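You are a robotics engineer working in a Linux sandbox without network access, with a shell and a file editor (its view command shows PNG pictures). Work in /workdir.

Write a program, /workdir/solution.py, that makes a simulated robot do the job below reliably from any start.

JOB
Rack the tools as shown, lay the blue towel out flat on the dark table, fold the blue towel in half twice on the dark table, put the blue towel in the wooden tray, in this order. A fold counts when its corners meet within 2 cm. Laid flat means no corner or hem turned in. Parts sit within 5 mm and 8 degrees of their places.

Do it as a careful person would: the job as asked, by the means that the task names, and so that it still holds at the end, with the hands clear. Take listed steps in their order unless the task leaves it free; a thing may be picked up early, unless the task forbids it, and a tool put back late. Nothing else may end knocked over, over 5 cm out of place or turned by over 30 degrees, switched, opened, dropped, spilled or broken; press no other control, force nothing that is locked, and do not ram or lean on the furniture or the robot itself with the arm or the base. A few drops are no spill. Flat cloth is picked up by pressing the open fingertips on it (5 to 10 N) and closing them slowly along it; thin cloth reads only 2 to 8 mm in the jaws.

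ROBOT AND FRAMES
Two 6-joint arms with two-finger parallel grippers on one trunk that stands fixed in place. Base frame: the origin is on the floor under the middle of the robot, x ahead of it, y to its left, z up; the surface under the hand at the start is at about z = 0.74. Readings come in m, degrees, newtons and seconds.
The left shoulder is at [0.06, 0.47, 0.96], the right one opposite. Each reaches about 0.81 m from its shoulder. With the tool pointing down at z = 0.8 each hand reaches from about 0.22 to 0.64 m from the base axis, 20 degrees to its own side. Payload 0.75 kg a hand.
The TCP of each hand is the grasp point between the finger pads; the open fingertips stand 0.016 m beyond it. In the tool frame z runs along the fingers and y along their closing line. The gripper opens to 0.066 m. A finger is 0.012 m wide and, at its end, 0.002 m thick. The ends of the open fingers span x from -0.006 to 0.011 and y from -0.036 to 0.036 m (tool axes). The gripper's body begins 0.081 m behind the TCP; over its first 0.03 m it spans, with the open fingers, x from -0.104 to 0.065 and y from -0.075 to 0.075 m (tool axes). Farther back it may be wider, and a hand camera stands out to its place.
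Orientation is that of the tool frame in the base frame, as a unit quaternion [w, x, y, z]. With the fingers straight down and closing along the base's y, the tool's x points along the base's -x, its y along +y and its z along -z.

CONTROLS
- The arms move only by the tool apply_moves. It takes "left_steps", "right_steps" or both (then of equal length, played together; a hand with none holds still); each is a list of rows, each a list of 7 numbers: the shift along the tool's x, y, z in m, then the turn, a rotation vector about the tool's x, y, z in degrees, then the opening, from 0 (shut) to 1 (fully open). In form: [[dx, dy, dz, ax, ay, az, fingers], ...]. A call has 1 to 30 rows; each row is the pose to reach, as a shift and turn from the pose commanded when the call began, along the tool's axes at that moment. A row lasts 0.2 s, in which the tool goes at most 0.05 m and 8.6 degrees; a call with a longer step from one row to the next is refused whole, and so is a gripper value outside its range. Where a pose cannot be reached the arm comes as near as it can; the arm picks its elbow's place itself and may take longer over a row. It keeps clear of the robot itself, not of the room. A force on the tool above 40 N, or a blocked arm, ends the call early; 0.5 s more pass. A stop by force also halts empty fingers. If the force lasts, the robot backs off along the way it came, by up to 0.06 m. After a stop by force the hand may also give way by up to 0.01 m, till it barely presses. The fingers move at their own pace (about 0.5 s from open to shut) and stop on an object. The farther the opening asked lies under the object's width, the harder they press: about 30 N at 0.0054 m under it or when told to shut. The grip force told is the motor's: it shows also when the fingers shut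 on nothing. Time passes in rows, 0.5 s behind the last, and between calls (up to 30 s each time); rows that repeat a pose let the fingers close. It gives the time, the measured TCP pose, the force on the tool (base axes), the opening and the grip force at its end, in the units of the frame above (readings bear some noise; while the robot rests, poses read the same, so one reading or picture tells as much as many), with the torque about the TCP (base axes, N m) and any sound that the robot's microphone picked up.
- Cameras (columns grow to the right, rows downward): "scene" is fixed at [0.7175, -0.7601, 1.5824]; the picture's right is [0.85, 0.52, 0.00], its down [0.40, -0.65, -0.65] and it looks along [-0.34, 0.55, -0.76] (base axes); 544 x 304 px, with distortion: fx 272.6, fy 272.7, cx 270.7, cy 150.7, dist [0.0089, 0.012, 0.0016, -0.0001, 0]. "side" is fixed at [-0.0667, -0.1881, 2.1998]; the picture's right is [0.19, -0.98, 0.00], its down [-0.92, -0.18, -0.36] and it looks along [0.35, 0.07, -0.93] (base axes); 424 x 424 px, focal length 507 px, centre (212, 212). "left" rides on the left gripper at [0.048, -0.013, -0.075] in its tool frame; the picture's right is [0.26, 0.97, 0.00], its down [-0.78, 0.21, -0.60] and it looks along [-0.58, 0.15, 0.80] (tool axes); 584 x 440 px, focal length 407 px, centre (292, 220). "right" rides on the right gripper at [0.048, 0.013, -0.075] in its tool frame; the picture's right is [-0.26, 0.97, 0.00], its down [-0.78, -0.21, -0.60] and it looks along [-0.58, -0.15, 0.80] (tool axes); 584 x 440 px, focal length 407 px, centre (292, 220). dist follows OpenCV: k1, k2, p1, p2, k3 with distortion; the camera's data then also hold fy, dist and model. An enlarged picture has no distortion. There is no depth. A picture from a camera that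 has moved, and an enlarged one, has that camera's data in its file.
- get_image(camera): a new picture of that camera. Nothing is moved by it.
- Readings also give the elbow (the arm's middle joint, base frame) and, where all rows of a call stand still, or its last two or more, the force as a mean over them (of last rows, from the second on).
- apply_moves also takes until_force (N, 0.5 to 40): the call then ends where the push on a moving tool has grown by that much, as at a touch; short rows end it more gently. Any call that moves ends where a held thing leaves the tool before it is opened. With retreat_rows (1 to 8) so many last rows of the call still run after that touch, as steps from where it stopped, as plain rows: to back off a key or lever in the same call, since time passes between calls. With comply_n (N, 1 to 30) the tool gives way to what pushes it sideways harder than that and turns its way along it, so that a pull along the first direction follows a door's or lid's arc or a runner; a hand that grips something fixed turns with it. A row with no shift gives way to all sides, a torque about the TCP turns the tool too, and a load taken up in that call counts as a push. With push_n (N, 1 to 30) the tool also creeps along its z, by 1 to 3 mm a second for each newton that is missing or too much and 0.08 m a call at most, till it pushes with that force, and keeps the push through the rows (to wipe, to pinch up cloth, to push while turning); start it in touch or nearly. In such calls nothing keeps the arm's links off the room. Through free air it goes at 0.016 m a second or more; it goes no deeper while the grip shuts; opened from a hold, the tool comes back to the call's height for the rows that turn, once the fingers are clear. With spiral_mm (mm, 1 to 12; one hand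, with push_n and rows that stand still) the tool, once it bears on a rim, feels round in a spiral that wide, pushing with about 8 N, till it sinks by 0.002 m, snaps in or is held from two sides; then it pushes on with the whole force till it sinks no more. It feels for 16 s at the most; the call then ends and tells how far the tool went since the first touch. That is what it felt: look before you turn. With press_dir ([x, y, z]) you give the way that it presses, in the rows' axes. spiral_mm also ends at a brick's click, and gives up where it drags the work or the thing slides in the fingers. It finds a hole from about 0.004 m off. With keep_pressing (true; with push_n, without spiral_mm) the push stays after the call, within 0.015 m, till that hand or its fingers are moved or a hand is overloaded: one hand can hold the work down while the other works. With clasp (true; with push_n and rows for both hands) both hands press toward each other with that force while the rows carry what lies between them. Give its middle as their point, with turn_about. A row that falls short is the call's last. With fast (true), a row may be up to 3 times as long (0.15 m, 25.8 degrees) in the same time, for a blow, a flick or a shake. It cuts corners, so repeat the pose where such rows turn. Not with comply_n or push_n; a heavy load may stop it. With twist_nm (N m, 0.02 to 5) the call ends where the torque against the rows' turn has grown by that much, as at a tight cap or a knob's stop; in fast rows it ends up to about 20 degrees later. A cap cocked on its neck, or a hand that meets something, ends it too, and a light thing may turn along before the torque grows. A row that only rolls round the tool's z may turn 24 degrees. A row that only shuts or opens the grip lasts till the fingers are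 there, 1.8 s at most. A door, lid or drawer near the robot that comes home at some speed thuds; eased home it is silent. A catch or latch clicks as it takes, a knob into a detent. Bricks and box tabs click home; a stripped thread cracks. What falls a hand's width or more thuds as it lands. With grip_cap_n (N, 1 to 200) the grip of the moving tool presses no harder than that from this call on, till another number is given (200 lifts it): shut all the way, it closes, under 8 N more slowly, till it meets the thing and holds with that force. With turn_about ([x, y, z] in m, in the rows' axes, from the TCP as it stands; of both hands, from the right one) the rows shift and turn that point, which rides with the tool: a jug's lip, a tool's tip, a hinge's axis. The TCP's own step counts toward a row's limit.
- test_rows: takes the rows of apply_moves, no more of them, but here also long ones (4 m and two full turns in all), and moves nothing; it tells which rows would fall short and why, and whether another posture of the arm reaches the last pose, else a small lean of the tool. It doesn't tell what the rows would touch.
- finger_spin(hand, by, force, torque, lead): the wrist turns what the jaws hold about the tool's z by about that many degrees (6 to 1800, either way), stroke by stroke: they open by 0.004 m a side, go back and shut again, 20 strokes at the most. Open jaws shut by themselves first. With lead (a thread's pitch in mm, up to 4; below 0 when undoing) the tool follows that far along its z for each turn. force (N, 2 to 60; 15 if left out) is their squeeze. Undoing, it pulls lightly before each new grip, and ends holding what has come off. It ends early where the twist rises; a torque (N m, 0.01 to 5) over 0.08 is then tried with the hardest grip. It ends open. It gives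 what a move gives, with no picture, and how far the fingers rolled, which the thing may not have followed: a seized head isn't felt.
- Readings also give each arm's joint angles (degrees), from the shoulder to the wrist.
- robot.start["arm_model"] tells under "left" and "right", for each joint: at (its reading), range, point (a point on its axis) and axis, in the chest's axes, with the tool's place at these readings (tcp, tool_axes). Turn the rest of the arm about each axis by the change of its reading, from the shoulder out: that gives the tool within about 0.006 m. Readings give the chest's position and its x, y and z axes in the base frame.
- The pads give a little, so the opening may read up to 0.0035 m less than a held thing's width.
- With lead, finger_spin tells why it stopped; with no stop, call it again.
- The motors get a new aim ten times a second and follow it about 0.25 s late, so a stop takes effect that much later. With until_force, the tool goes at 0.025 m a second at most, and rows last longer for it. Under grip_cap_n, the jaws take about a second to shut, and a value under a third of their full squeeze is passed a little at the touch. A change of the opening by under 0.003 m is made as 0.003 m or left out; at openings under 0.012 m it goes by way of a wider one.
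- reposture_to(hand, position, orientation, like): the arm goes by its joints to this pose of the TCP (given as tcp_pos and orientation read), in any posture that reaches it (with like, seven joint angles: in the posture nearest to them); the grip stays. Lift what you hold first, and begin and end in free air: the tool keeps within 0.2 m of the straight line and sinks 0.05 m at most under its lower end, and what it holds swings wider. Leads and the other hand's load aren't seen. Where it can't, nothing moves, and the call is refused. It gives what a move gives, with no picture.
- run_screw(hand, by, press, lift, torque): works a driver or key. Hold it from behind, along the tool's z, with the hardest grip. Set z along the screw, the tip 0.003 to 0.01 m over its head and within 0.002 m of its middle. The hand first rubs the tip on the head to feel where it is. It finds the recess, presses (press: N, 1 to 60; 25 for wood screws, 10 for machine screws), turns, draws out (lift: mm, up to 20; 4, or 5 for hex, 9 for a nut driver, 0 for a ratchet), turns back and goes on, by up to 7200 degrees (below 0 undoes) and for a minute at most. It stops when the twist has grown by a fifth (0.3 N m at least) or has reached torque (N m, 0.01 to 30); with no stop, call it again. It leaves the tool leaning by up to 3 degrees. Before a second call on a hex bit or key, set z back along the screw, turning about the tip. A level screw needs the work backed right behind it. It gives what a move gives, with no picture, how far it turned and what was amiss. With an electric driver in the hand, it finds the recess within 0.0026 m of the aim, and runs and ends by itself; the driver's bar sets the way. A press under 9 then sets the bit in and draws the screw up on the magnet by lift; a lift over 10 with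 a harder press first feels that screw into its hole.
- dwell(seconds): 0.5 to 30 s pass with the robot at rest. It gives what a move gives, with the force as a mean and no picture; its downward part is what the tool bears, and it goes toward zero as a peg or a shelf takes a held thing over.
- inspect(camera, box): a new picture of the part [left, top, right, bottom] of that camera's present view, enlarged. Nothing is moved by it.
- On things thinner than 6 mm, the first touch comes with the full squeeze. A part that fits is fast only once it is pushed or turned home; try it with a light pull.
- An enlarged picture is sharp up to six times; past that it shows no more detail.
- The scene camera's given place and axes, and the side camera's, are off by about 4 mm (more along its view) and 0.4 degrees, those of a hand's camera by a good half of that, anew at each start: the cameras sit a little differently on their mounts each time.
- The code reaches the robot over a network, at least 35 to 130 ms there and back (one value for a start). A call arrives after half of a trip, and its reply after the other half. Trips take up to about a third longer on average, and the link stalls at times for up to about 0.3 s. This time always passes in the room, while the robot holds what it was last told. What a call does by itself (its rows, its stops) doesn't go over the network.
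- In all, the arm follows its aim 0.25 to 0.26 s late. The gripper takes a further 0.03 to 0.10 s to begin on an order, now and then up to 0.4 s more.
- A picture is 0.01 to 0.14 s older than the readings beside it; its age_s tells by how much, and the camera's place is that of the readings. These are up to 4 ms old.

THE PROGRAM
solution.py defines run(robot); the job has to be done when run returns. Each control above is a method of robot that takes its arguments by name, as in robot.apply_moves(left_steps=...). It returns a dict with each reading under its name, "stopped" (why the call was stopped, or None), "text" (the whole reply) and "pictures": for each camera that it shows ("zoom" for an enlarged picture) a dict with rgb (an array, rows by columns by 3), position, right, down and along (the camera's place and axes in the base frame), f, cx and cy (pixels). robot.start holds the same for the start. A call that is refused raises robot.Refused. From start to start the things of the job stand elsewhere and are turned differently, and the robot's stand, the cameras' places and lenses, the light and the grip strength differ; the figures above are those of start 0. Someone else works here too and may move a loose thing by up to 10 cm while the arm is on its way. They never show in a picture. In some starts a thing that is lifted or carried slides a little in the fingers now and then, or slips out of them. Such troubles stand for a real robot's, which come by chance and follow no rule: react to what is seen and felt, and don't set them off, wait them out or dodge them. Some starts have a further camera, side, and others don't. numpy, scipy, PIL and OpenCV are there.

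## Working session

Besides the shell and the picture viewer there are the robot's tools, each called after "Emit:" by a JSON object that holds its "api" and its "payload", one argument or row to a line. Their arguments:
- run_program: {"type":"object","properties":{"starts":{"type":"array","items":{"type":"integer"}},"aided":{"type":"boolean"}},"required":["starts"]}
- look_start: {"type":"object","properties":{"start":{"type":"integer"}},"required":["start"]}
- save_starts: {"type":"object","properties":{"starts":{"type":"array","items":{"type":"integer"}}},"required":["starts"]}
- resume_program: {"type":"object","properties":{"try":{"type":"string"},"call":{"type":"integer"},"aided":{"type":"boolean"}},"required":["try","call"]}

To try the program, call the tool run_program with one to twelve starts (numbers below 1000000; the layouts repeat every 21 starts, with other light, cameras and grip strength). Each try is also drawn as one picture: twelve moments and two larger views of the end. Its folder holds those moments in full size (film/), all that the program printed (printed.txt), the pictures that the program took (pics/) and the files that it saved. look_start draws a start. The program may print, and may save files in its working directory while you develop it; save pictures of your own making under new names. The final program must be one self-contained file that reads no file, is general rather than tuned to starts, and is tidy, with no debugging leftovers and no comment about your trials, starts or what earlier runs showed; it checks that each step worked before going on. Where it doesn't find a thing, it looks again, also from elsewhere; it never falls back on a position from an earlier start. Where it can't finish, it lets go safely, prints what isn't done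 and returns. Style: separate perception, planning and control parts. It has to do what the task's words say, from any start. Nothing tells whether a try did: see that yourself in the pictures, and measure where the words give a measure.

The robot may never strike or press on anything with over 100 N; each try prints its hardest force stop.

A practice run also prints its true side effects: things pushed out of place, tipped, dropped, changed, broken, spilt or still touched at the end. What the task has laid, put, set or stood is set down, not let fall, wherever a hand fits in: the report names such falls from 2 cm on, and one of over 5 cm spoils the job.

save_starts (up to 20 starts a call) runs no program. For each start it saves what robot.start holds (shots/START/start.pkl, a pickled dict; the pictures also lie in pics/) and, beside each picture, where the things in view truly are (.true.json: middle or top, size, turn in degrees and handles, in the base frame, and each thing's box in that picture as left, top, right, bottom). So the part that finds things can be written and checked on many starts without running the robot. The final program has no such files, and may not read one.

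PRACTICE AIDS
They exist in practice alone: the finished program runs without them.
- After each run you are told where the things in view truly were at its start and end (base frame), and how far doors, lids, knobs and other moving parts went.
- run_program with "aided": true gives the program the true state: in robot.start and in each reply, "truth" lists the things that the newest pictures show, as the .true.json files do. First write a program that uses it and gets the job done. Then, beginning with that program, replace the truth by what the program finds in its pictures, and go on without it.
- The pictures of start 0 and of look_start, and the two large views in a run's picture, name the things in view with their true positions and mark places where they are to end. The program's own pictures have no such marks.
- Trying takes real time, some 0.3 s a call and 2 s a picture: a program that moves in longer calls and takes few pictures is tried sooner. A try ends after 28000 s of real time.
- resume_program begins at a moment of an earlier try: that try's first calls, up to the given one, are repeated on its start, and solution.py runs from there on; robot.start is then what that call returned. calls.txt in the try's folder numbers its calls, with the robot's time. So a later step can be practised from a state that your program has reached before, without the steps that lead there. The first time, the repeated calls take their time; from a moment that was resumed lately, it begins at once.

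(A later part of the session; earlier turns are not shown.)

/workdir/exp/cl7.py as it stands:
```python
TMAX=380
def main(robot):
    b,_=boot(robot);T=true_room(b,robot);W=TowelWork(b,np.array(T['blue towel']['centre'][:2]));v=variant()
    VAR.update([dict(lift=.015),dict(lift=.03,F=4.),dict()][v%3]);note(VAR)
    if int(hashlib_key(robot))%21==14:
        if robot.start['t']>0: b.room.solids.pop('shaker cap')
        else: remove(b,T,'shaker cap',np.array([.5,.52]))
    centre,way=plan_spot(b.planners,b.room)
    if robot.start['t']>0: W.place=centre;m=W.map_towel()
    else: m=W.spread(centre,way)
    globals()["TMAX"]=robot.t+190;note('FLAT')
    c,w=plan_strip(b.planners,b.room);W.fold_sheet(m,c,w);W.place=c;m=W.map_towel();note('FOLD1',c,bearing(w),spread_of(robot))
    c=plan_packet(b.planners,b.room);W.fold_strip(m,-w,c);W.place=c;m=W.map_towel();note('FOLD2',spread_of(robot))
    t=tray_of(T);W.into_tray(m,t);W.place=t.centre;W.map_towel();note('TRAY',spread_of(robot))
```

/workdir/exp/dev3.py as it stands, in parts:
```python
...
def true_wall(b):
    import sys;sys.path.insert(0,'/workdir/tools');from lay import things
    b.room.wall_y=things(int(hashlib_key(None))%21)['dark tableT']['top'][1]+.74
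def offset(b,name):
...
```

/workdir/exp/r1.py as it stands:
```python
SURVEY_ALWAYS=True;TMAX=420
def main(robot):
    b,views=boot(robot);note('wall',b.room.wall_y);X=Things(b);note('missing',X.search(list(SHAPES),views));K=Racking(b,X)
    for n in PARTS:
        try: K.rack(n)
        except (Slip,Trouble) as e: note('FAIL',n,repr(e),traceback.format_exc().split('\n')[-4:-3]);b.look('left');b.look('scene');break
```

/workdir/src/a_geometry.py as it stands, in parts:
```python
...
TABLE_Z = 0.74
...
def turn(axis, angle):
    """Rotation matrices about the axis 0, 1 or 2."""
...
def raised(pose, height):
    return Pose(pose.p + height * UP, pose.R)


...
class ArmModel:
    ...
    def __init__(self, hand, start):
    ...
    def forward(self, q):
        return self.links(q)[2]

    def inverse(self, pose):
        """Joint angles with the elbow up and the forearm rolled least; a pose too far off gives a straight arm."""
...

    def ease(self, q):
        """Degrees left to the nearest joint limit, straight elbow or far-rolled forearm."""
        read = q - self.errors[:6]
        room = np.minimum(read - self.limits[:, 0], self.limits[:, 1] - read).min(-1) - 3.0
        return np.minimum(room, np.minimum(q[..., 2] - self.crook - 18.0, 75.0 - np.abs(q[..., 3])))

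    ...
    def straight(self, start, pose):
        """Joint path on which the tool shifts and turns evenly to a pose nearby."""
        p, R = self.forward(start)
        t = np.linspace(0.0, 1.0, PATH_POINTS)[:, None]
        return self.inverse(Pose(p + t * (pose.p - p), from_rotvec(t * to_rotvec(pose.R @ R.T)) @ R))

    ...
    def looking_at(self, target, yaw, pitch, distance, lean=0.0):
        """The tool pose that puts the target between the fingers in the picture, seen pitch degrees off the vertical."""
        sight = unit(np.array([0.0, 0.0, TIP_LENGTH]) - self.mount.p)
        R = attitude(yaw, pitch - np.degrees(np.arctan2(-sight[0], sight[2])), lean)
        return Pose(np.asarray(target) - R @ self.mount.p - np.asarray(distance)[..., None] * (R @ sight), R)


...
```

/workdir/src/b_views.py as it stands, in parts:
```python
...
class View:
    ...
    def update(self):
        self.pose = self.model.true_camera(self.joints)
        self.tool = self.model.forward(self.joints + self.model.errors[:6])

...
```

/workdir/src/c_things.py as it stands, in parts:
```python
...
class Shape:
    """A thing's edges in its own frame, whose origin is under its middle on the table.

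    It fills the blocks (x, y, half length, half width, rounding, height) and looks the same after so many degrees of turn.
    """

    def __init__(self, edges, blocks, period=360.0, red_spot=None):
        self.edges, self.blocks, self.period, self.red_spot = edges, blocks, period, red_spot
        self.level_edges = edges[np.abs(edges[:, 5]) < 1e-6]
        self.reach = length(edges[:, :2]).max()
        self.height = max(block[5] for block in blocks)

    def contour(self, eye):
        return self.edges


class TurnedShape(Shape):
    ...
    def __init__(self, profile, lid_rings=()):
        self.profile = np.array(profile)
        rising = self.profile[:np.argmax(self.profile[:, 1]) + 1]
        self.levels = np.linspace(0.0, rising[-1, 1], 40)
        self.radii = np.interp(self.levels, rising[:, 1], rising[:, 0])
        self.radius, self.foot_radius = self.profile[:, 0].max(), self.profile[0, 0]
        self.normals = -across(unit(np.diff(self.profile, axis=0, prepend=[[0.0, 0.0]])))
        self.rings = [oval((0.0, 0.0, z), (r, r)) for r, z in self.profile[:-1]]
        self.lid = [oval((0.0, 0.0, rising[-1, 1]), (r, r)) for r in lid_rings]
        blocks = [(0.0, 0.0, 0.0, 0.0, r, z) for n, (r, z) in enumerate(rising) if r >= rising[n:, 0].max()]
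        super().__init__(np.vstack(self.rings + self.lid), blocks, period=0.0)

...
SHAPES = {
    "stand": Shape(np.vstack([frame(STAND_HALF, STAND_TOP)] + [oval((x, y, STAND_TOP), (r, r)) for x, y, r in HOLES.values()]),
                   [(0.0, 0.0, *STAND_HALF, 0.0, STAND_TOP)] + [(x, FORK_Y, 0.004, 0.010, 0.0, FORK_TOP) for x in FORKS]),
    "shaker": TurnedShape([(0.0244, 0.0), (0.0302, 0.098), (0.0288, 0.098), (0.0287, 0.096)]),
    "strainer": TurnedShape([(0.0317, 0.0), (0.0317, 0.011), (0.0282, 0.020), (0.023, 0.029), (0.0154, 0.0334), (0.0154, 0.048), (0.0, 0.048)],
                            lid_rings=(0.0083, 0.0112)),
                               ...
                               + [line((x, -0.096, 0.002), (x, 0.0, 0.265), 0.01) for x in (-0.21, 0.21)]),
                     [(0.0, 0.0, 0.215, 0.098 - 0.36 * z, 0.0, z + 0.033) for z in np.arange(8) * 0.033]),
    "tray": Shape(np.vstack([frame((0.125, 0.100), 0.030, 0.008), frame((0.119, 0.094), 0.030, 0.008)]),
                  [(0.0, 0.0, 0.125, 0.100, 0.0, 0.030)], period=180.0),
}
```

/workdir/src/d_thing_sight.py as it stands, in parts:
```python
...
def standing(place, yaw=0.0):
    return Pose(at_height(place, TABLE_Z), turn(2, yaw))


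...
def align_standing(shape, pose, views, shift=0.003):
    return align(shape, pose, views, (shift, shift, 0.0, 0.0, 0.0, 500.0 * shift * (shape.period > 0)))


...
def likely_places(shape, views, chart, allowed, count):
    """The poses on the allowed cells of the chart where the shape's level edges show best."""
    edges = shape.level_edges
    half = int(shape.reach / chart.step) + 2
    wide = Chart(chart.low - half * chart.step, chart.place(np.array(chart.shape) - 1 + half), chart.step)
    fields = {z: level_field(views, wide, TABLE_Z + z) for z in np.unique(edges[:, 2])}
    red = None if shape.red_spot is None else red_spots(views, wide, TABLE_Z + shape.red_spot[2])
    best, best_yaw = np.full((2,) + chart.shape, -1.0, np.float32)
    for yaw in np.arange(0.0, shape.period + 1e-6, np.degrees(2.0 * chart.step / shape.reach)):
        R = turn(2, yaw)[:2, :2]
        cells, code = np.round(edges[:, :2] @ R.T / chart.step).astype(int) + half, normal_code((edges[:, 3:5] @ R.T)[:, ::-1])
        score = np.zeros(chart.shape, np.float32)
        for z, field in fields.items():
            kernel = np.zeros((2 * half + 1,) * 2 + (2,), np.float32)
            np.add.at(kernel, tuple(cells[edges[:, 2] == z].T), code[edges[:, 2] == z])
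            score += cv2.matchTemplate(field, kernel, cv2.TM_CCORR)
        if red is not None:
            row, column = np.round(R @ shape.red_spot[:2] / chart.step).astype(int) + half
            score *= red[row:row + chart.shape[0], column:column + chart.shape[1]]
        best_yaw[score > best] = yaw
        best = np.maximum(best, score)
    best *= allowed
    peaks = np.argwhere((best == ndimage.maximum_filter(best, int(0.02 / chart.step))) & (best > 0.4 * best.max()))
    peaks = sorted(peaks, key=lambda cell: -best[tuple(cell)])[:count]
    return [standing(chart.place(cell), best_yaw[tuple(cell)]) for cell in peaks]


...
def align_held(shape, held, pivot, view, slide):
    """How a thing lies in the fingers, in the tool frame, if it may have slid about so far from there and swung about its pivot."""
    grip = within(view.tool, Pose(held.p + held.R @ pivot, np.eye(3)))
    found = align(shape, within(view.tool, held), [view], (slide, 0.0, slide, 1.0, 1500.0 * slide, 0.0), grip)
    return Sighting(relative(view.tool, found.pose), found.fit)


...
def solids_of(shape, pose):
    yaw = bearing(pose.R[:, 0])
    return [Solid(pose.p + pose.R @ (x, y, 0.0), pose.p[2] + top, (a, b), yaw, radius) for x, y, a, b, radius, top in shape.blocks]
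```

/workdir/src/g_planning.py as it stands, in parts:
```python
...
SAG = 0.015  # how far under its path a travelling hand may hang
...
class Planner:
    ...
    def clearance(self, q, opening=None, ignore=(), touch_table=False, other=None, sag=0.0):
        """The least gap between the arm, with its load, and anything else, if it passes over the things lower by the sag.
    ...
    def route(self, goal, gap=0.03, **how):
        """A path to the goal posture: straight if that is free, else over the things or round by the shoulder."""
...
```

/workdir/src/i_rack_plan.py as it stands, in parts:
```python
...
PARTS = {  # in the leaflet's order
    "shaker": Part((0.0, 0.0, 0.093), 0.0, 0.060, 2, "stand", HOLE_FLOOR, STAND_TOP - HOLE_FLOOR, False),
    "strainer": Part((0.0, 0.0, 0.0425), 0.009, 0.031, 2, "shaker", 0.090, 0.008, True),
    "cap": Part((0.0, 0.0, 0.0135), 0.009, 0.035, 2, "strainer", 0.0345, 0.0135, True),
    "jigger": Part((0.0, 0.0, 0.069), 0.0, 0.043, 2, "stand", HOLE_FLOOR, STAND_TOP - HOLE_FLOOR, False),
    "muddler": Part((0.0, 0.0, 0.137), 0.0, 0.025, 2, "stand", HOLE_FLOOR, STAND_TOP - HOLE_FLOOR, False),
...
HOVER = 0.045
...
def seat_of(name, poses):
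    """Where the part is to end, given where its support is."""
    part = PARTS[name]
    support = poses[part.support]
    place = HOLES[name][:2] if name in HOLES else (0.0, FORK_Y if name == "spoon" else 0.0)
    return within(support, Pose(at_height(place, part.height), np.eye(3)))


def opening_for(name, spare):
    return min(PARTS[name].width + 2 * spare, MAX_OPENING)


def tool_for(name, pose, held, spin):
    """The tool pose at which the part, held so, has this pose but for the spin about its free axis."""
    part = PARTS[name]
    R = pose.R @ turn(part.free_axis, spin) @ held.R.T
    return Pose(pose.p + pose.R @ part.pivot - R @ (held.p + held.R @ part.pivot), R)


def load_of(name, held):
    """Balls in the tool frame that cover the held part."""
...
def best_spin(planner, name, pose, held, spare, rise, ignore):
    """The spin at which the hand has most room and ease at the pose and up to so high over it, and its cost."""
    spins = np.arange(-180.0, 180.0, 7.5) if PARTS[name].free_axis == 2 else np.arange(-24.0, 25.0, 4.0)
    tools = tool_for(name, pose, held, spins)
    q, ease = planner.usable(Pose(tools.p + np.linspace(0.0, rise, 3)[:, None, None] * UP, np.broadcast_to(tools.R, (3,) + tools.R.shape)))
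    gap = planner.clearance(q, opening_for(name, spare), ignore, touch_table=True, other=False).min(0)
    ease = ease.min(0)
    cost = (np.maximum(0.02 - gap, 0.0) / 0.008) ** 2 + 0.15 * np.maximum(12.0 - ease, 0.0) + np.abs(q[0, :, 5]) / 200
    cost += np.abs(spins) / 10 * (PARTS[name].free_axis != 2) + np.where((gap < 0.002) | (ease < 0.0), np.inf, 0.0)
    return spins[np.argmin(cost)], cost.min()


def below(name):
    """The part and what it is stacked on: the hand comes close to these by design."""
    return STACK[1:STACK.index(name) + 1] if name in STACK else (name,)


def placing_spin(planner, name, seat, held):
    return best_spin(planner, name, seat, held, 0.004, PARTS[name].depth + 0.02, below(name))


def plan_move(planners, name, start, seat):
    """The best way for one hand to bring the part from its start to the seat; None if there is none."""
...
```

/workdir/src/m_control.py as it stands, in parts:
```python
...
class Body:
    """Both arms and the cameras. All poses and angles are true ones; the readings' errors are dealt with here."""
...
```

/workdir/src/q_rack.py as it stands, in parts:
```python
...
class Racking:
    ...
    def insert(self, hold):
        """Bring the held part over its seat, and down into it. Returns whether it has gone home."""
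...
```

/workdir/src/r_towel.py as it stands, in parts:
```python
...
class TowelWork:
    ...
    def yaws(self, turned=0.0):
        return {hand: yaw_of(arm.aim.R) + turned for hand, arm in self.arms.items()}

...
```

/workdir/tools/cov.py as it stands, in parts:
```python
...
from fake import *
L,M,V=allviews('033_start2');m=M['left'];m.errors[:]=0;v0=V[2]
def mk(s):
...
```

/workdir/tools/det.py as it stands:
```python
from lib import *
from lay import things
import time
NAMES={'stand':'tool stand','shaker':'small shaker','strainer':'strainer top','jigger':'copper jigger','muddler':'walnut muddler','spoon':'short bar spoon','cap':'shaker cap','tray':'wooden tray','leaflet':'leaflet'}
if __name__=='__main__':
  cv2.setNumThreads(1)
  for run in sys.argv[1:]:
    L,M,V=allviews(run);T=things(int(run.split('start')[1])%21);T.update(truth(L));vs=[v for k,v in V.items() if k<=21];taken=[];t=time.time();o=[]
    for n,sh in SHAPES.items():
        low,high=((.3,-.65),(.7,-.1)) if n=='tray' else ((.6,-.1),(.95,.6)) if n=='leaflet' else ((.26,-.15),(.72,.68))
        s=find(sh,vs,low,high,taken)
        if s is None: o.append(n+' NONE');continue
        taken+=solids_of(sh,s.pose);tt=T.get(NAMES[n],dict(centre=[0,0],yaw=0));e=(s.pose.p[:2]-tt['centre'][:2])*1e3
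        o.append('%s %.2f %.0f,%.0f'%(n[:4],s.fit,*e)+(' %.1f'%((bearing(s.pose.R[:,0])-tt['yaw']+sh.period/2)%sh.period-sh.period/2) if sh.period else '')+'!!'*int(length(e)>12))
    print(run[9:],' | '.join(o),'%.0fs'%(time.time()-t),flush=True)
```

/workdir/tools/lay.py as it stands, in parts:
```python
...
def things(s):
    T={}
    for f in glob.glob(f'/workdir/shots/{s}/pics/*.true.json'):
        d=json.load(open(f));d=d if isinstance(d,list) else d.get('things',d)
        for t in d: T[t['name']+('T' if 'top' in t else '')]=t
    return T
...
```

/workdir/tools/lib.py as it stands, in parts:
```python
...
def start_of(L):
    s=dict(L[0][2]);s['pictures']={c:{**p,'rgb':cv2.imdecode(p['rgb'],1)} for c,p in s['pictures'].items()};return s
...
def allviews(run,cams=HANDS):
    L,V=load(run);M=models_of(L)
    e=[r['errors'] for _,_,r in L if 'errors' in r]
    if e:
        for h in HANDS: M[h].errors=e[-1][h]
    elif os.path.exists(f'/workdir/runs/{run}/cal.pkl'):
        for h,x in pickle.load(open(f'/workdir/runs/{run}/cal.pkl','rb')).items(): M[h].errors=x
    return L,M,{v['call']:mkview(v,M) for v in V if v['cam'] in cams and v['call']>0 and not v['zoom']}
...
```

```bash
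cd /workdir && python3 - <<'E'
def sub(f,a,b,n=1):
    s=open(f).read();assert a in s,(f,a);open(f,'w').write(s.replace(a,b,n))
f='src/c_things.py'
sub(f,"and looks the same after so many degrees of turn.","and may stand at any yaw within the range.")
sub(f,"def __init__(self, edges, blocks, period=360.0, red_spot=None):","def __init__(self, edges, blocks, yaws=(0.0, 360.0), red_spot=None):")
sub(f,"self.edges, self.blocks, self.period, self.red_spot = edges, blocks, period, red_spot","self.edges, self.blocks, self.yaws, self.red_spot = edges, blocks, yaws, red_spot")
sub(f,"period=0.0","yaws=(0.0, 0.0)");sub(f,"period=180.0","yaws=(0.0, 180.0)")
sub(f,"for z in np.arange(8) * 0.033]),","for z in np.arange(8) * 0.033], yaws=(-150.0, -30.0)),")
f='src/d_thing_sight.py'
sub(f,"(shape.period > 0)","np.sign(np.ptp(shape.yaws))")
sub(f,"np.arange(0.0, shape.period + 1e-6,","np.arange(shape.yaws[0], shape.yaws[1] + 1e-6,")
sub(f,"(slide, 0.0, slide, 1.0, 1500.0 * slide, 0.0)","(slide, 0.0, slide, 0.0, 1500.0 * slide, 0.0)")
f='src/i_rack_plan.py'
sub(f,'''    ease = ease.min(0)
    cost = (np.maximum(0.02 - gap, 0.0) / 0.008) ** 2 + 0.15 * np.maximum(12.0 - ease, 0.0) + np.abs(q[0, :, 5]) / 200
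''','''    ease, bend = ease.min(0), planner.model.bend(q).min(0)
    cost = (np.maximum(0.02 - gap, 0.0) / 0.008) ** 2 + (np.maximum(50.0 - bend, 0.0) / 15) ** 2
    cost += 0.15 * np.maximum(12.0 - ease, 0.0) + np.abs(q[0, :, 5]) / 200
''')
sub(f,"0.004, PARTS[name].depth + 0.02, below(name))","0.006, HOVER, below(name))")
f='src/a_geometry.py'
sub(f,'''    def ease(self, q):''','''    def bend(self, q):
        """Degrees by which the elbow is off straight."""
        return q[..., 2] - self.crook

    def ease(self, q):''')
sub(f,"q[..., 2] - self.crook - 18.0","self.bend(q) - 18.0")
E
grep -rn "period" src tools/*.py | head; cat tools/fake.py | head -30
cat > tools/pl.py <<'E'
from det import *
from fake import *
L,M,V=allviews('033_start2')
class R: start=start_of(L)
LEAF={0:(.742,.242,-87),1:(.824,.369,-101),2:(.844,.204,-90),3:(.829,.329,-91),4:(.851,.39,-84),5:(.831,.361,-87),6:(.804,.252,-88),7:(.857,.196,-96),8:(.83,.352,-81),9:(.843,.16,-97),10:(.829,.253,-87),11:(.831,.234,-82),15:(.836,.308,-84),18:(.796,.251,-103),20:(.871,.263,-90)}
def scene(s):
    T=things(s);T.update(things(s+21) if s<19 else {});b=Body(R);t=T['dark tableT'];b.room.wall_y=t['top'][1]+.73
    P={n:standing(T[k]['centre'],T[k]['yaw']) for n,k in NAMES.items() if k in T}
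    if s in LEAF: P['leaflet']=standing(LEAF[s][:2],LEAF[s][2])
    for n,p in P.items(): b.room.solids[n]=solids_of(SHAPES[n],p)
    return b,P
def put(arm,q,grip): arm.command=q;arm.read=arm.model.forward(q);arm.angles=list(np.insert(q,2,0));arm.grip=arm.width=grip
if __name__=='__main__':
  for s in [int(a) for a in sys.argv[1:]] or range(21):
    b,P=scene(s);o=[]
    m=b.models['right'];put(b.arms['right'],m.inverse(m.looking_at((.38,-.48,TABLE_Z),85.,10.,.42)),.066)
    for n in PARTS:
        seat=seat_of(n,P);m=plan_move(b.planners,n,P[n],seat)
        if m:
            pl=b.planners[m.hand];tp,ts=[tool_for(n,p,m.held,sp) for p,sp in((P[n],m.pick_spin),(seat,m.place_spin))];I=pl.model.inverse;w=''
            def go(q,op):
                global w
                try: p=pl.route(q,.02,opening=op);c=pl.clearance(p,sag=SAG,opening=op);w+=' r%.0f'%(c.min()*1e3)
                except Trouble: w+=' NOWAY(%.0f,%.0f)'%tuple(1e3*pl.clearance(np.array([pl.arm.command,q]),sag=SAG,opening=op))
            go(I(raised(tp,HOVER+.01)),.066);put(pl.arm,I(raised(tp,HOVER+.01)),PARTS[n].width);b.room.solids.pop(n);pl.load=load_of(n,m.held)
            go(I(raised(ts,PARTS[n].depth+.035)),PARTS[n].width);pl.load=np.zeros((0,4));put(pl.arm,I(raised(ts,HOVER+.02)),opening_for(n,.006))
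            o.append('%s%s t%.0f b%.0f g%.0f c%.1f'%(n[:2],'*'*(m.hand=='right'),np.degrees(np.arcsin(-m.held.R[0,2])),pl.model.bend(I(raised(ts,HOVER))),1e3*pl.clearance(I(ts),opening_for(n,.004),below(n),True,False),m.cost)+w+(' lean %d,%d'%(m.pick_spin,m.place_spin) if n=='spoon' else ''))
        else: o.append(n+' NONE')
        P[n]=seat;b.room.solids[n]=solids_of(SHAPES[n],seat)
    print(s,'|'.join(o))
E
cd tools; python3 pl.py
```

```text
tools/det.py:14:        o.append('%s %.2f %.0f,%.0f'%(n[:4],s.fit,*e)+(' %.1f'%((bearing(s.pose.R[:,0])-tt['yaw']+sh.period/2)%sh.period-sh.period/2) if sh.period else '')+'!!'*int(length(e)>12))
# kinematic stand-in for smoke tests of motion code
from lib import *
class Fake:
    class Refused(Exception): pass
    def __init__(s,n):
        s.start=pickle.load(open(f'/workdir/shots/{n}/start.pkl','rb'));s.M={h:ArmModel(h,s.start) for h in HANDS};s.t=0
        s.P={h:Pose(np.array(s.start[h+'_tcp_pos']),q2R(s.start[h+'_orientation'])) for h in HANDS};s.w=dict.fromkeys(HANDS,.066);s.thick=.004
    def rep(s):
        r={'t':s.t,'stopped':None,'pictures':{},'text':''}
        for h in HANDS:
            x,y,z,w=Rotation.from_matrix(s.P[h].R).as_quat();q=s.M[h].inverse(s.P[h])
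            r.update({h+'_tcp_pos':s.P[h].p,h+'_orientation':[w,x,y,z],h+'_force':[0,0,0],h+'_gripper_width':max(s.w[h],s.thick),h+'_finger_force':0,h+'_joint angles':np.insert(q,2,0)})
        return r
    def apply_moves(s,**k):
        for h in HANDS:
            if h+'_steps' in k:
                r=np.array(k[h+'_steps']);assert len(r)<=30;R=from_rotvec(np.vstack([[0,0,0],r[:,3:6]]));P=np.vstack([[0,0,0],r[:,:3]])
                assert length(np.diff(P,axis=0)).max()<=.05 and length(to_rotvec(np.swapaxes(R[:-1],1,2)@R[1:])).max()<=8.6,'step'
                p,R0=s.P[h];q=s.M[h].inverse(Pose(p+P@R0.T,R0@R));e=s.M[h].ease(q).min()
                if e<-3: print('UNEASY',h,e,q[np.argmin(s.M[h].ease(q))])
                s.P[h]=Pose(p+R0@P[-1],R0@R[-1]);s.w[h]=r[-1,6]*.066
        s.t+=len(r)*.2+.5;return s.rep()
    def dwell(s,seconds): s.t+=seconds;return s.rep()
    def reposture_to(s,hand,position,orientation,like): s.P[hand]=Pose(np.array(position),q2R(orientation));return s.rep()
    def get_image(s,camera):
        p=dict(s.start['pictures'].get(camera))
        if camera in HANDS:
            m=s.M[camera];P=s.P[camera];R=P.R@m.mount.R;p.update(position=P.p+P.R@m.mount.p+m.camera_bias,right=R[:,0],down=R[:,1],along=R[:,2])
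        return {'pictures':{camera:p}}
0 sh t-0 b45 g40 c0.1 r19 r0|st t6 b49 g85 c0.3 r29 r-7|ca t36 b85 g88 c2.6 r27 r8|ji t6 b64 g16 c0.9 r23 r8|mu t-0 b58 g52 c0.1 r24 r10|sp t-6 b41 g7 c5.0 r27 r4 lean 0,0
1 sh t12 b49 g40 c0.6 r18 r0|st t12 b43 g83 c0.8 r19 r-7|ca t12 b42 g88 c0.9 r21 r8|ji t24 b42 g14 c2.7 r17 r8|mu t24 b44 g50 c1.4 r12 r10|sp t-0 b53 g8 c3.5 r24 r4 lean 0,4
2 sh t12 b44 g49 c0.7 r18 r0|st t18 b50 g85 c1.0 r28 r-7|ca t18 b49 g90 c1.4 r22 r8|ji t18 b46 g20 c1.3 r22 r8|mu t18 b49 g50 c0.9 r20 r10|sp t-0 b58 g8 c3.6 r23 r4 lean 0,4
3 sh t-0 b59 g53 c0.0 r19 r0|st t-0 b54 g90 c0.0 r29 r-7|ca t30 b88 g95 c2.0 r22 r8|ji t6 b55 g16 c1.1 r23 r8|mu t12 b54 g51 c0.6 r20 r10|sp t-0 b35 g5 c5.5 r20 r4 lean 0,0
4 sh t-0 b64 g52 c0.0 r19 r0|st t-0 b59 g89 c0.0 r29 r-7|ca t6 b66 g94 c0.5 r30 r8|ji t-12 b54 g16 c1.1 r23 r8|mu t-0 b43 g51 c0.3 r25 r10|sp t-0 b43 g5 c4.5 r20 r4 lean 0,0
5 sh t6 b49 g42 c0.3 r19 r0|st t6 b43 g84 c0.5 r20 r-7|ca t6 b42 g89 c0.7 r21 r8|ji t18 b45 g20 c1.5 r22 r8|mu t18 b48 g50 c0.9 r20 r10|sp t-0 b64 g8 c3.6 r29 r4 lean 0,4
6 sh t-0 b80 g33 c0.0 r19 r0|st t-0 b75 g82 c0.0 r19 r-7|ca t-0 b75 g87 c0.1 r29 r8|ji t-12 b50 g16 c1.0 r16 r8|mu t12 b54 g53 c0.6 r25 r10|sp t-0 b80 g8 c3.3 r24 r4 lean 0,4
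7 sh t18 b43 g34 c1.1 r18 r0|st t18 b38 g83 c1.5 r22 r-7|ca t24 b49 g87 c1.9 r27 r8|ji t6 b49 g16 c0.8 r23 r8|mu t-0 b48 g53 c0.0 r25 r10|sp t18 b36 g4 c7.2 r28 r4 lean 0,0
8 sh t6 b47 g45 c0.4 r19 r0|st t12 b51 g83 c0.6 r18 r-7|ca t36 b81 g88 c2.5 r27 r8|ji t6 b67 g16 c0.7 r21 r8|mu t6 b72 g53 c0.4 r26 r10|sp t-0 b74 g8 c3.8 r26 r4 lean 0,4
9 sh t18 b50 g47 c0.9 r18 r0|st t18 b46 g84 c1.3 r27 r-7|ca t18 b45 g89 c1.0 r22 r8|ji t24 b41 g17 c2.5 r21 r8|mu t24 b46 g50 c1.3 r15 r10|sp t-0 b51 g8 c3.5 r23 r4 lean 0,4
10 sh t12 b51 g28 c0.6 r18 r0|st t12 b46 g64 c0.7 r28 r-7|ca t12 b45 g69 c0.7 r20 r8|ji t24 b37 g17 c2.9 r21 r8|mu t24 b45 g50 c1.4 r15 r10|sp t-0 b55 g8 c3.6 r29 r4 lean 0,4
11 sh t18 b50 g40 c1.5 r18 r0|st t24 b56 g82 c1.3 r27 r-7|ca t18 b45 g88 c1.0 r21 r8|ji t36 b47 g10 c4.8 r21 r8|mu t36 b49 g52 c2.3 r8 r10|sp t-0 b41 g8 c3.7 r18 r4 lean 0,4
12 sh t24 b47 g21 c1.3 r17 r0|st t24 b43 g45 c1.8 r16 r-7|ca t24 b42 g50 c2.1 r25 r8|ji t48 b35 g11 c7.0 r22 r8|mu t42 b46 g49 c2.6 r9 r10|sp t-0 b41 g7 c4.9 r23 r4 lean 0,12
13 sh t12 b47 g31 c0.7 r18 r0|st t18 b52 g72 c0.9 r28 r-7|ca t18 b51 g76 c0.9 r28 r8|jigger NONE|mu t48 b41 g17 c3.5 r18 r10|sp t12 b47 g3 c7.6 r30 r4 lean 0,20
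14 sh t6 b49 g42 c0.3 r19 r0|st t6 b43 g86 c0.5 r18 r-7|ca t6 b42 g91 c0.6 r30 r8|ji t6 b55 g16 c1.0 r23 r8|mu t12 b62 g51 c0.7 r25 r10|sp t-0 b32 g2 c7.9 r26 r4 lean 0,-4
15 sh t-0 b54 g39 c0.0 r19 r0|st t12 b65 g82 c1.0 r22 r-7|ca t-0 b47 g89 c0.1 r30 r8|ji t6 b49 g16 c1.0 r21 r8|mu t12 b49 g51 c0.6 r25 r10|sp t-0 b73 g8 c3.5 r27 r4 lean 0,4
16 sh t12 b47 g43 c0.7 r18 r0|st t18 b52 g83 c0.9 r28 r-7|ca t12 b40 g89 c1.4 r24 r8|ji t24 b39 g17 c2.7 r21 r8|mu t42 b68 g49 c2.7 r15 r10|sp t-0 b54 g8 c3.4 r17 r4 lean 0,4
17 sh t6 b46 g40 c0.4 r19 r0|st t12 b51 g85 c0.6 r29 r-7|ca t12 b50 g90 c0.6 r29 r8|ji t6 b58 g16 c0.9 r22 r8|mu t-0 b51 g52 c0.0 r25 r10|sp t-12 b34 g5 c6.6 r22 r4 lean 0,0
18 sh t-0 b66 g39 c0.1 r19 r0|st t-0 b61 g84 c0.0 r17 r-7|ca t6 b68 g89 c1.3 r17 r8|ji t6 b61 g16 c1.0 r23 r8|mu t6 b51 g51 c0.3 r26 r10|sp t-0 b82 g8 c3.4 r17 r4 lean 0,4
19 sh t6 b45 g37 c0.4 r19 r0|st t12 b50 g79 c0.6 r29 r-7|ca t36 b80 g54 c2.9 r27 r8|ji t24 b40 g14 c3.1 r17 r8|mu t24 b43 g51 c1.4 r12 r10|sp t-0 b55 g8 c3.5 r22 r4 lean 0,4
20 sh t12 b46 g37 c0.7 r18 r0|st t12 b41 g82 c1.1 r25 r-7|ca t12 b40 g87 c1.2 r29 r8|ji t6 b66 g16 c0.6 r22 r8|mu t-0 b71 g56 c0.0 r25 r10|sp t-0 b63 g8 c3.9 r25 r4 lean 0,4
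```

```bash
cd /workdir; wc -l src/*.py exp/dev*.py exp/r1.py exp/cl7.py; cat src/a_geometry.py
```

```text
   297 src/a_geometry.py
   217 src/b_views.py
   103 src/c_things.py
   170 src/d_thing_sight.py
   211 src/e_towel_sight.py
   163 src/g_planning.py
   125 src/h_towel_plan.py
    91 src/i_rack_plan.py
   266 src/m_control.py
    93 src/p_survey.py
   152 src/q_rack.py
   390 src/r_towel.py
    54 exp/dev.py
     8 exp/dev2.py
    65 exp/dev3.py
     6 exp/r1.py
    14 exp/cl7.py
  2425 total
"""Rack the bar tools as the leaflet shows, then spread, fold and put away the blue towel.

Parts: geometry and kinematics, perception, planning, control, and the job itself.
Lengths are in metres, angles in degrees unless a name says otherwise, places in the base frame.
"""
from collections import namedtuple
from contextlib import suppress
from itertools import combinations, product

import cv2
import numpy as np
from scipy import ndimage
from scipy.spatial.transform import Rotation

# ======================================================================================
# Geometry and kinematics
# ======================================================================================

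HANDS = ("left", "right")
OTHER = {"left": "right", "right": "left"}
SIDE = {"left": 1.0, "right": -1.0}
TABLE_Z = 0.74
TABLE_FRONT = 0.26
UP = np.array([0.0, 0.0, 1.0])
FINGERS_DOWN = np.diag([-1.0, 1.0, -1.0])
MAX_OPENING = 0.066
TIP_LENGTH = 0.016
CAMERA_PLACE = {"left": np.array([0.0477, -0.0125, -0.075]), "right": np.array([0.0477, 0.0125, -0.075])}

FINGERTIP = np.array([0.003, 0.0, TIP_LENGTH])
PATH_POINTS = 33

# Balls (x, y, z, radius) in the tool frame; a finger's y counts outward from its pad.
FINGER_BALLS = np.array([[-0.002, 0.001, 0.013, 0.003], [0.008, 0.001, 0.013, 0.003], [-0.004, 0.003, 0.0, 0.005],
                         [0.009, 0.003, 0.0, 0.005], [-0.008, 0.006, -0.018, 0.007], [0.013, 0.006, -0.018, 0.007],
                         [-0.012, 0.010, -0.040, 0.010], [0.020, 0.010, -0.040, 0.010], [-0.010, 0.012, -0.064, 0.014],
                         [0.012, 0.012, -0.064, 0.014]])
GRIPPER_BALLS = np.array([[x, y, -0.096, 0.018] for x in (-0.012, 0.012) for y in np.linspace(-0.06, 0.06, 6)]
                         + [[0.054, y, -0.085, 0.014] for y in (-0.012, 0.012)]
                         + [[0.036, 0.0, -0.090, 0.014], [-0.080, 0.0, -0.113, 0.031], [-0.048, 0.0, -0.122, 0.022],
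                            [0.0, 0.0, -0.125, 0.036], [0.0, 0.0, -0.160, 0.044], [0.0, 0.0, -0.200, 0.046]])

Pose = namedtuple("Pose", "p R")


class Trouble(Exception):
    """A step did not work, and no way is left to put it right."""


class Slip(Exception):
    """The fingers did not get the thing, or have lost it; another try may help."""


def unit(v):
    v = np.asarray(v, float)
    return v / np.maximum(np.linalg.norm(v, axis=-1, keepdims=True), 1e-12)


def length(v):
    return np.linalg.norm(v, axis=-1)


def wrap(angle):
    return (angle + 180.0) % 360.0 - 180.0


def bearing(v):
    return np.degrees(np.arctan2(v[..., 1], v[..., 0]))


def direction(angle):
    return np.stack([np.cos(np.radians(angle)), np.sin(np.radians(angle))], -1)


def across(v):
    """The plane vector turned a quarter turn to the left."""
    return np.stack([-v[..., 1], v[..., 0]], -1)


def at_height(xy, z):
    xy = np.asarray(xy, float)[..., :2]
    return np.concatenate([xy, np.broadcast_to(z, xy.shape[:-1])[..., None]], -1)


def box_distance(places, half):
    """Distance from a rectangle round the origin with these half sizes; negative inside."""
    beyond = np.abs(places) - half
    return length(np.maximum(beyond, 0.0)) + np.minimum(beyond.max(-1), 0.0)


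def square_rim(count):
    """So many points along each side of the unit square round the origin."""
    t = np.linspace(-0.5, 0.5, count)
    return np.concatenate([np.stack(pair, -1) for end in (-0.5, 0.5) for pair in ((t, 0 * t + end), (0 * t + end, t))])


def turn(axis, angle):
    """Rotation matrices about the axis 0, 1 or 2."""
    c, s = np.cos(np.radians(angle)), np.sin(np.radians(angle))
    R = np.zeros(np.shape(angle) + (3, 3))
    i, j = (axis + 1) % 3, (axis + 2) % 3
    R[..., axis, axis] = 1.0
    R[..., i, i], R[..., j, j], R[..., j, i], R[..., i, j] = c, c, s, -s
    return R


def from_rotvec(v):
    return Rotation.from_rotvec(v, degrees=True).as_matrix()


def to_rotvec(R):
    return Rotation.from_matrix(R).as_rotvec(degrees=True)


def nearest_rotation(M):
    u, _, vt = np.linalg.svd(M)
    return u @ vt


def attitude(yaw, tilt=0.0, lean=0.0):
    """Tool axes: the camera looks along yaw; the fingers are tilted that way and leant to its left."""
    return turn(2, yaw) @ turn(0, lean) @ turn(1, -np.asarray(tilt)) @ FINGERS_DOWN


def tipped(yaw, toward, angle):
    """Tool axes: first fingers down at this yaw, then tipped by the angle so that they point toward a bearing."""
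    return turn(2, toward) @ turn(1, -np.asarray(angle)) @ turn(2, yaw - toward) @ FINGERS_DOWN


def yaw_of(R):
    """The yaw that the tool would have if it were tipped back to fingers down."""
    return bearing(np.array([R[1, 1] - R[0, 0], -R[1, 0] - R[0, 1]]))


def tool_at(place, R, point=FINGERTIP):
    """The tool pose with these axes that brings a point of the tool to the place."""
    return Pose(place - R @ point, R)


def options(*ranges):
    """All combinations of the values, as one array for each range."""
    return [grid.ravel() for grid in np.meshgrid(*ranges, indexing="ij")]


def raised(pose, height):
    return Pose(pose.p + height * UP, pose.R)


def within(outer, inner):
    """A pose given in the frame of another, in the base frame."""
    return Pose(outer.p + outer.R @ inner.p, outer.R @ inner.R)


def relative(outer, pose):
    return Pose((pose.p - outer.p) @ outer.R, outer.R.T @ pose.R)


def gauss_newton(residuals, x, steps, rounds, scale=None, robust_rows=None):
    """Minimise squared residuals; the first robust_rows of them count by a Cauchy loss of that scale."""
    x = np.array(x, float)
    for _ in range(rounds):
        r = residuals(x)
        J = np.stack([(residuals(x + d) - r) / d.sum() for d in np.diag(steps)], 1)
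        w = np.ones(len(r))
        if scale is not None:
            w[:robust_rows] = 1.0 / (1.0 + (r[:robust_rows] / scale) ** 2)
        x -= np.linalg.lstsq(J * np.sqrt(w)[:, None], r * np.sqrt(w), rcond=None)[0]
    return x


class ArmModel:
    """Kinematics of one arm, with the errors of its joint readings and of its camera's mount."""

    JOINTS = [0, 1, 3, 4, 5, 6]

    def __init__(self, hand, start):
        model = start["arm_model"][hand]
        chest = np.array(start["chest position"])
        points = np.array(model["point"])[self.JOINTS] + chest
        tcp = np.array(model["tcp"]) + chest
        upper = points[2] - points[1]
        self.hand = hand
        self.shoulder = points[1]
        self.upper = length(upper)
        self.fore = length(points[4] - points[2])
        self.wrist = length(tcp - points[4])
        self.sense = np.sign(model["axis"][0][2])
        outward = upper[:2] @ direction(self.sense * model["at"][0])
        self.crook = np.degrees(np.arctan2(outward, upper[2])) - model["at"][1]
        self.limits = np.array(model["range"])[self.JOINTS]
        axes = nearest_rotation(np.array(model["tool_axes"]).T)
        camera = camera_pose(start["pictures"][hand])
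        self.mount = Pose(CAMERA_PLACE[hand], axes.T @ camera.R)
        self.camera_bias = camera.p - tcp - axes @ self.mount.p
        self.errors = np.zeros(12)

    def links(self, q):
        """Elbow, wrist and tool pose at true joint angles."""
        q = np.asarray(q, float)
        heading = turn(2, self.sense * q[..., 0])
        elbow = self.shoulder + self.upper * (heading @ turn(1, q[..., 1] + self.crook))[..., 2]
        fore = heading @ turn(1, q[..., 1] + q[..., 2] - 90.0)
        wrist = elbow + self.fore * fore[..., 0]
        R = fore @ turn(0, self.sense * q[..., 3]) @ turn(1, q[..., 4]) @ turn(0, self.sense * q[..., 5]) @ turn(1, 90.0)
        return elbow, wrist, Pose(wrist + self.wrist * R[..., 2], R)

    def forward(self, q):
        return self.links(q)[2]

    def inverse(self, pose):
        """Joint angles with the elbow up and the forearm rolled least; a pose too far off gives a straight arm."""
        w = pose.p - self.wrist * pose.R[..., 2] - self.shoulder
        heading = np.degrees(np.arctan2(w[..., 1], w[..., 0]))
        d = length(w)
        a, b = self.upper, self.fore
        at_shoulder = np.degrees(np.arccos(np.clip((a * a + d * d - b * b) / (2 * a * d), -1, 1)))
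        at_elbow = np.degrees(np.arccos(np.clip((d * d - a * a - b * b) / (2 * a * b), -1, 1)))
        q2 = np.degrees(np.arctan2(length(w[..., :2]), w[..., 2])) - at_shoulder - self.crook
        q3 = at_elbow + self.crook
        M = np.swapaxes(turn(2, heading) @ turn(1, q2 + q3 - 90.0), -1, -2) @ pose.R @ turn(1, -90.0)
        way = np.where(M[..., 2, 0] > 0, -1.0, 1.0)
        q4 = np.degrees(np.arctan2(way * M[..., 1, 0], -way * M[..., 2, 0]))
        q5 = way * np.degrees(np.arccos(np.clip(M[..., 0, 0], -1, 1)))
        q6 = np.degrees(np.arctan2(way * M[..., 0, 1], way * M[..., 0, 2]))
        return np.stack([self.sense * heading, q2, q3, self.sense * q4, q5, self.sense * q6], -1)

    def bend(self, q):
        """Degrees by which the elbow is off straight."""
        return q[..., 2] - self.crook

    def ease(self, q):
        """Degrees left to the nearest joint limit, straight elbow or far-rolled forearm."""
        read = q - self.errors[:6]
        room = np.minimum(read - self.limits[:, 0], self.limits[:, 1] - read).min(-1) - 3.0
        return np.minimum(room, np.minimum(self.bend(q) - 18.0, 75.0 - np.abs(q[..., 3])))

    def heading(self, p):
        return bearing(np.asarray(p)[..., :2] - self.shoulder[:2])

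    def true_joints(self, read, angles):
        """True joint angles for a pose as read; the coarser angle readings settle a nearly straight wrist."""
        q = np.array(angles, float)[self.JOINTS]
        fine = self.inverse(read)
        return (fine if np.abs(fine - q).max() < 2.0 else q) + self.errors[:6]

    def camera_joints(self, camera):
        """The joint readings at which the camera is said to have this pose."""
        R = camera.R @ self.mount.R.T
        return self.inverse(Pose(camera.p - self.camera_bias - R @ self.mount.p, R))

    def true_camera(self, joints, errors=None):
        e = self.errors if errors is None else errors
        tool = self.forward(joints + e[:6])
        return Pose(tool.p + tool.R @ (self.mount.p + e[6:9]), tool.R @ from_rotvec(e[9:]) @ self.mount.R)

    def glide(self, start, end, points=None, turning=None):
        """Joint path on which the TCP goes straight, or through the points, while the wrist joints turn evenly."""
        if points is None:
            points = np.linspace(self.forward(start).p, self.forward(end).p, PATH_POINTS)
        if turning is None:
            turning = np.linspace(0.0, 1.0, len(points))
        q = start + turning[:, None] * (end - start)
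        for _ in range(7):
            p = self.forward(q).p
            J = np.stack([(self.forward(q + 0.01 * step).p - p) / 0.01 for step in np.eye(6)[:3]], -1)
            pull = np.linalg.solve(J @ np.swapaxes(J, 1, 2) + 1e-8 * np.eye(3), (points - p)[..., None])
            q[:, :3] += np.clip((np.swapaxes(J, 1, 2) @ pull)[..., 0], -15.0, 15.0)
        return q

    def straight(self, start, pose):
        """Joint path on which the tool shifts and turns evenly to a pose nearby."""
        p, R = self.forward(start)
        t = np.linspace(0.0, 1.0, PATH_POINTS)[:, None]
        return self.inverse(Pose(p + t * (pose.p - p), from_rotvec(t * to_rotvec(pose.R @ R.T)) @ R))

    def balls(self, q, opening):
        """Centres and radii of balls that cover the fingers, the gripper and the arm."""
        elbow, wrist, tool = self.links(q)
        finger = FINGER_BALLS + [0.0, opening / 2, 0.0, 0.0]
        hand = np.concatenate([finger, finger * [1.0, -1.0, 1.0, 1.0], GRIPPER_BALLS])
        t = np.linspace(0.0, 1.0, 7)[1:, None]
        centres = [tool.p[..., None, :] + hand[:, :3] @ np.swapaxes(tool.R, -1, -2),
                   wrist[..., None, :] + t * (elbow - wrist)[..., None, :]]
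        return np.concatenate(centres, -2), np.append(hand[:, 3], [0.042] * len(t))

    def looking_at(self, target, yaw, pitch, distance, lean=0.0):
        """The tool pose that puts the target between the fingers in the picture, seen pitch degrees off the vertical."""
        sight = unit(np.array([0.0, 0.0, TIP_LENGTH]) - self.mount.p)
        R = attitude(yaw, pitch - np.degrees(np.arctan2(-sight[0], sight[2])), lean)
        return Pose(np.asarray(target) - R @ self.mount.p - np.asarray(distance)[..., None] * (R @ sight), R)


def camera_pose(picture):
    axes = np.array([picture["right"], picture["down"], picture["along"]], float).T
    return Pose(np.array(picture["position"], float), nearest_rotation(axes))
```

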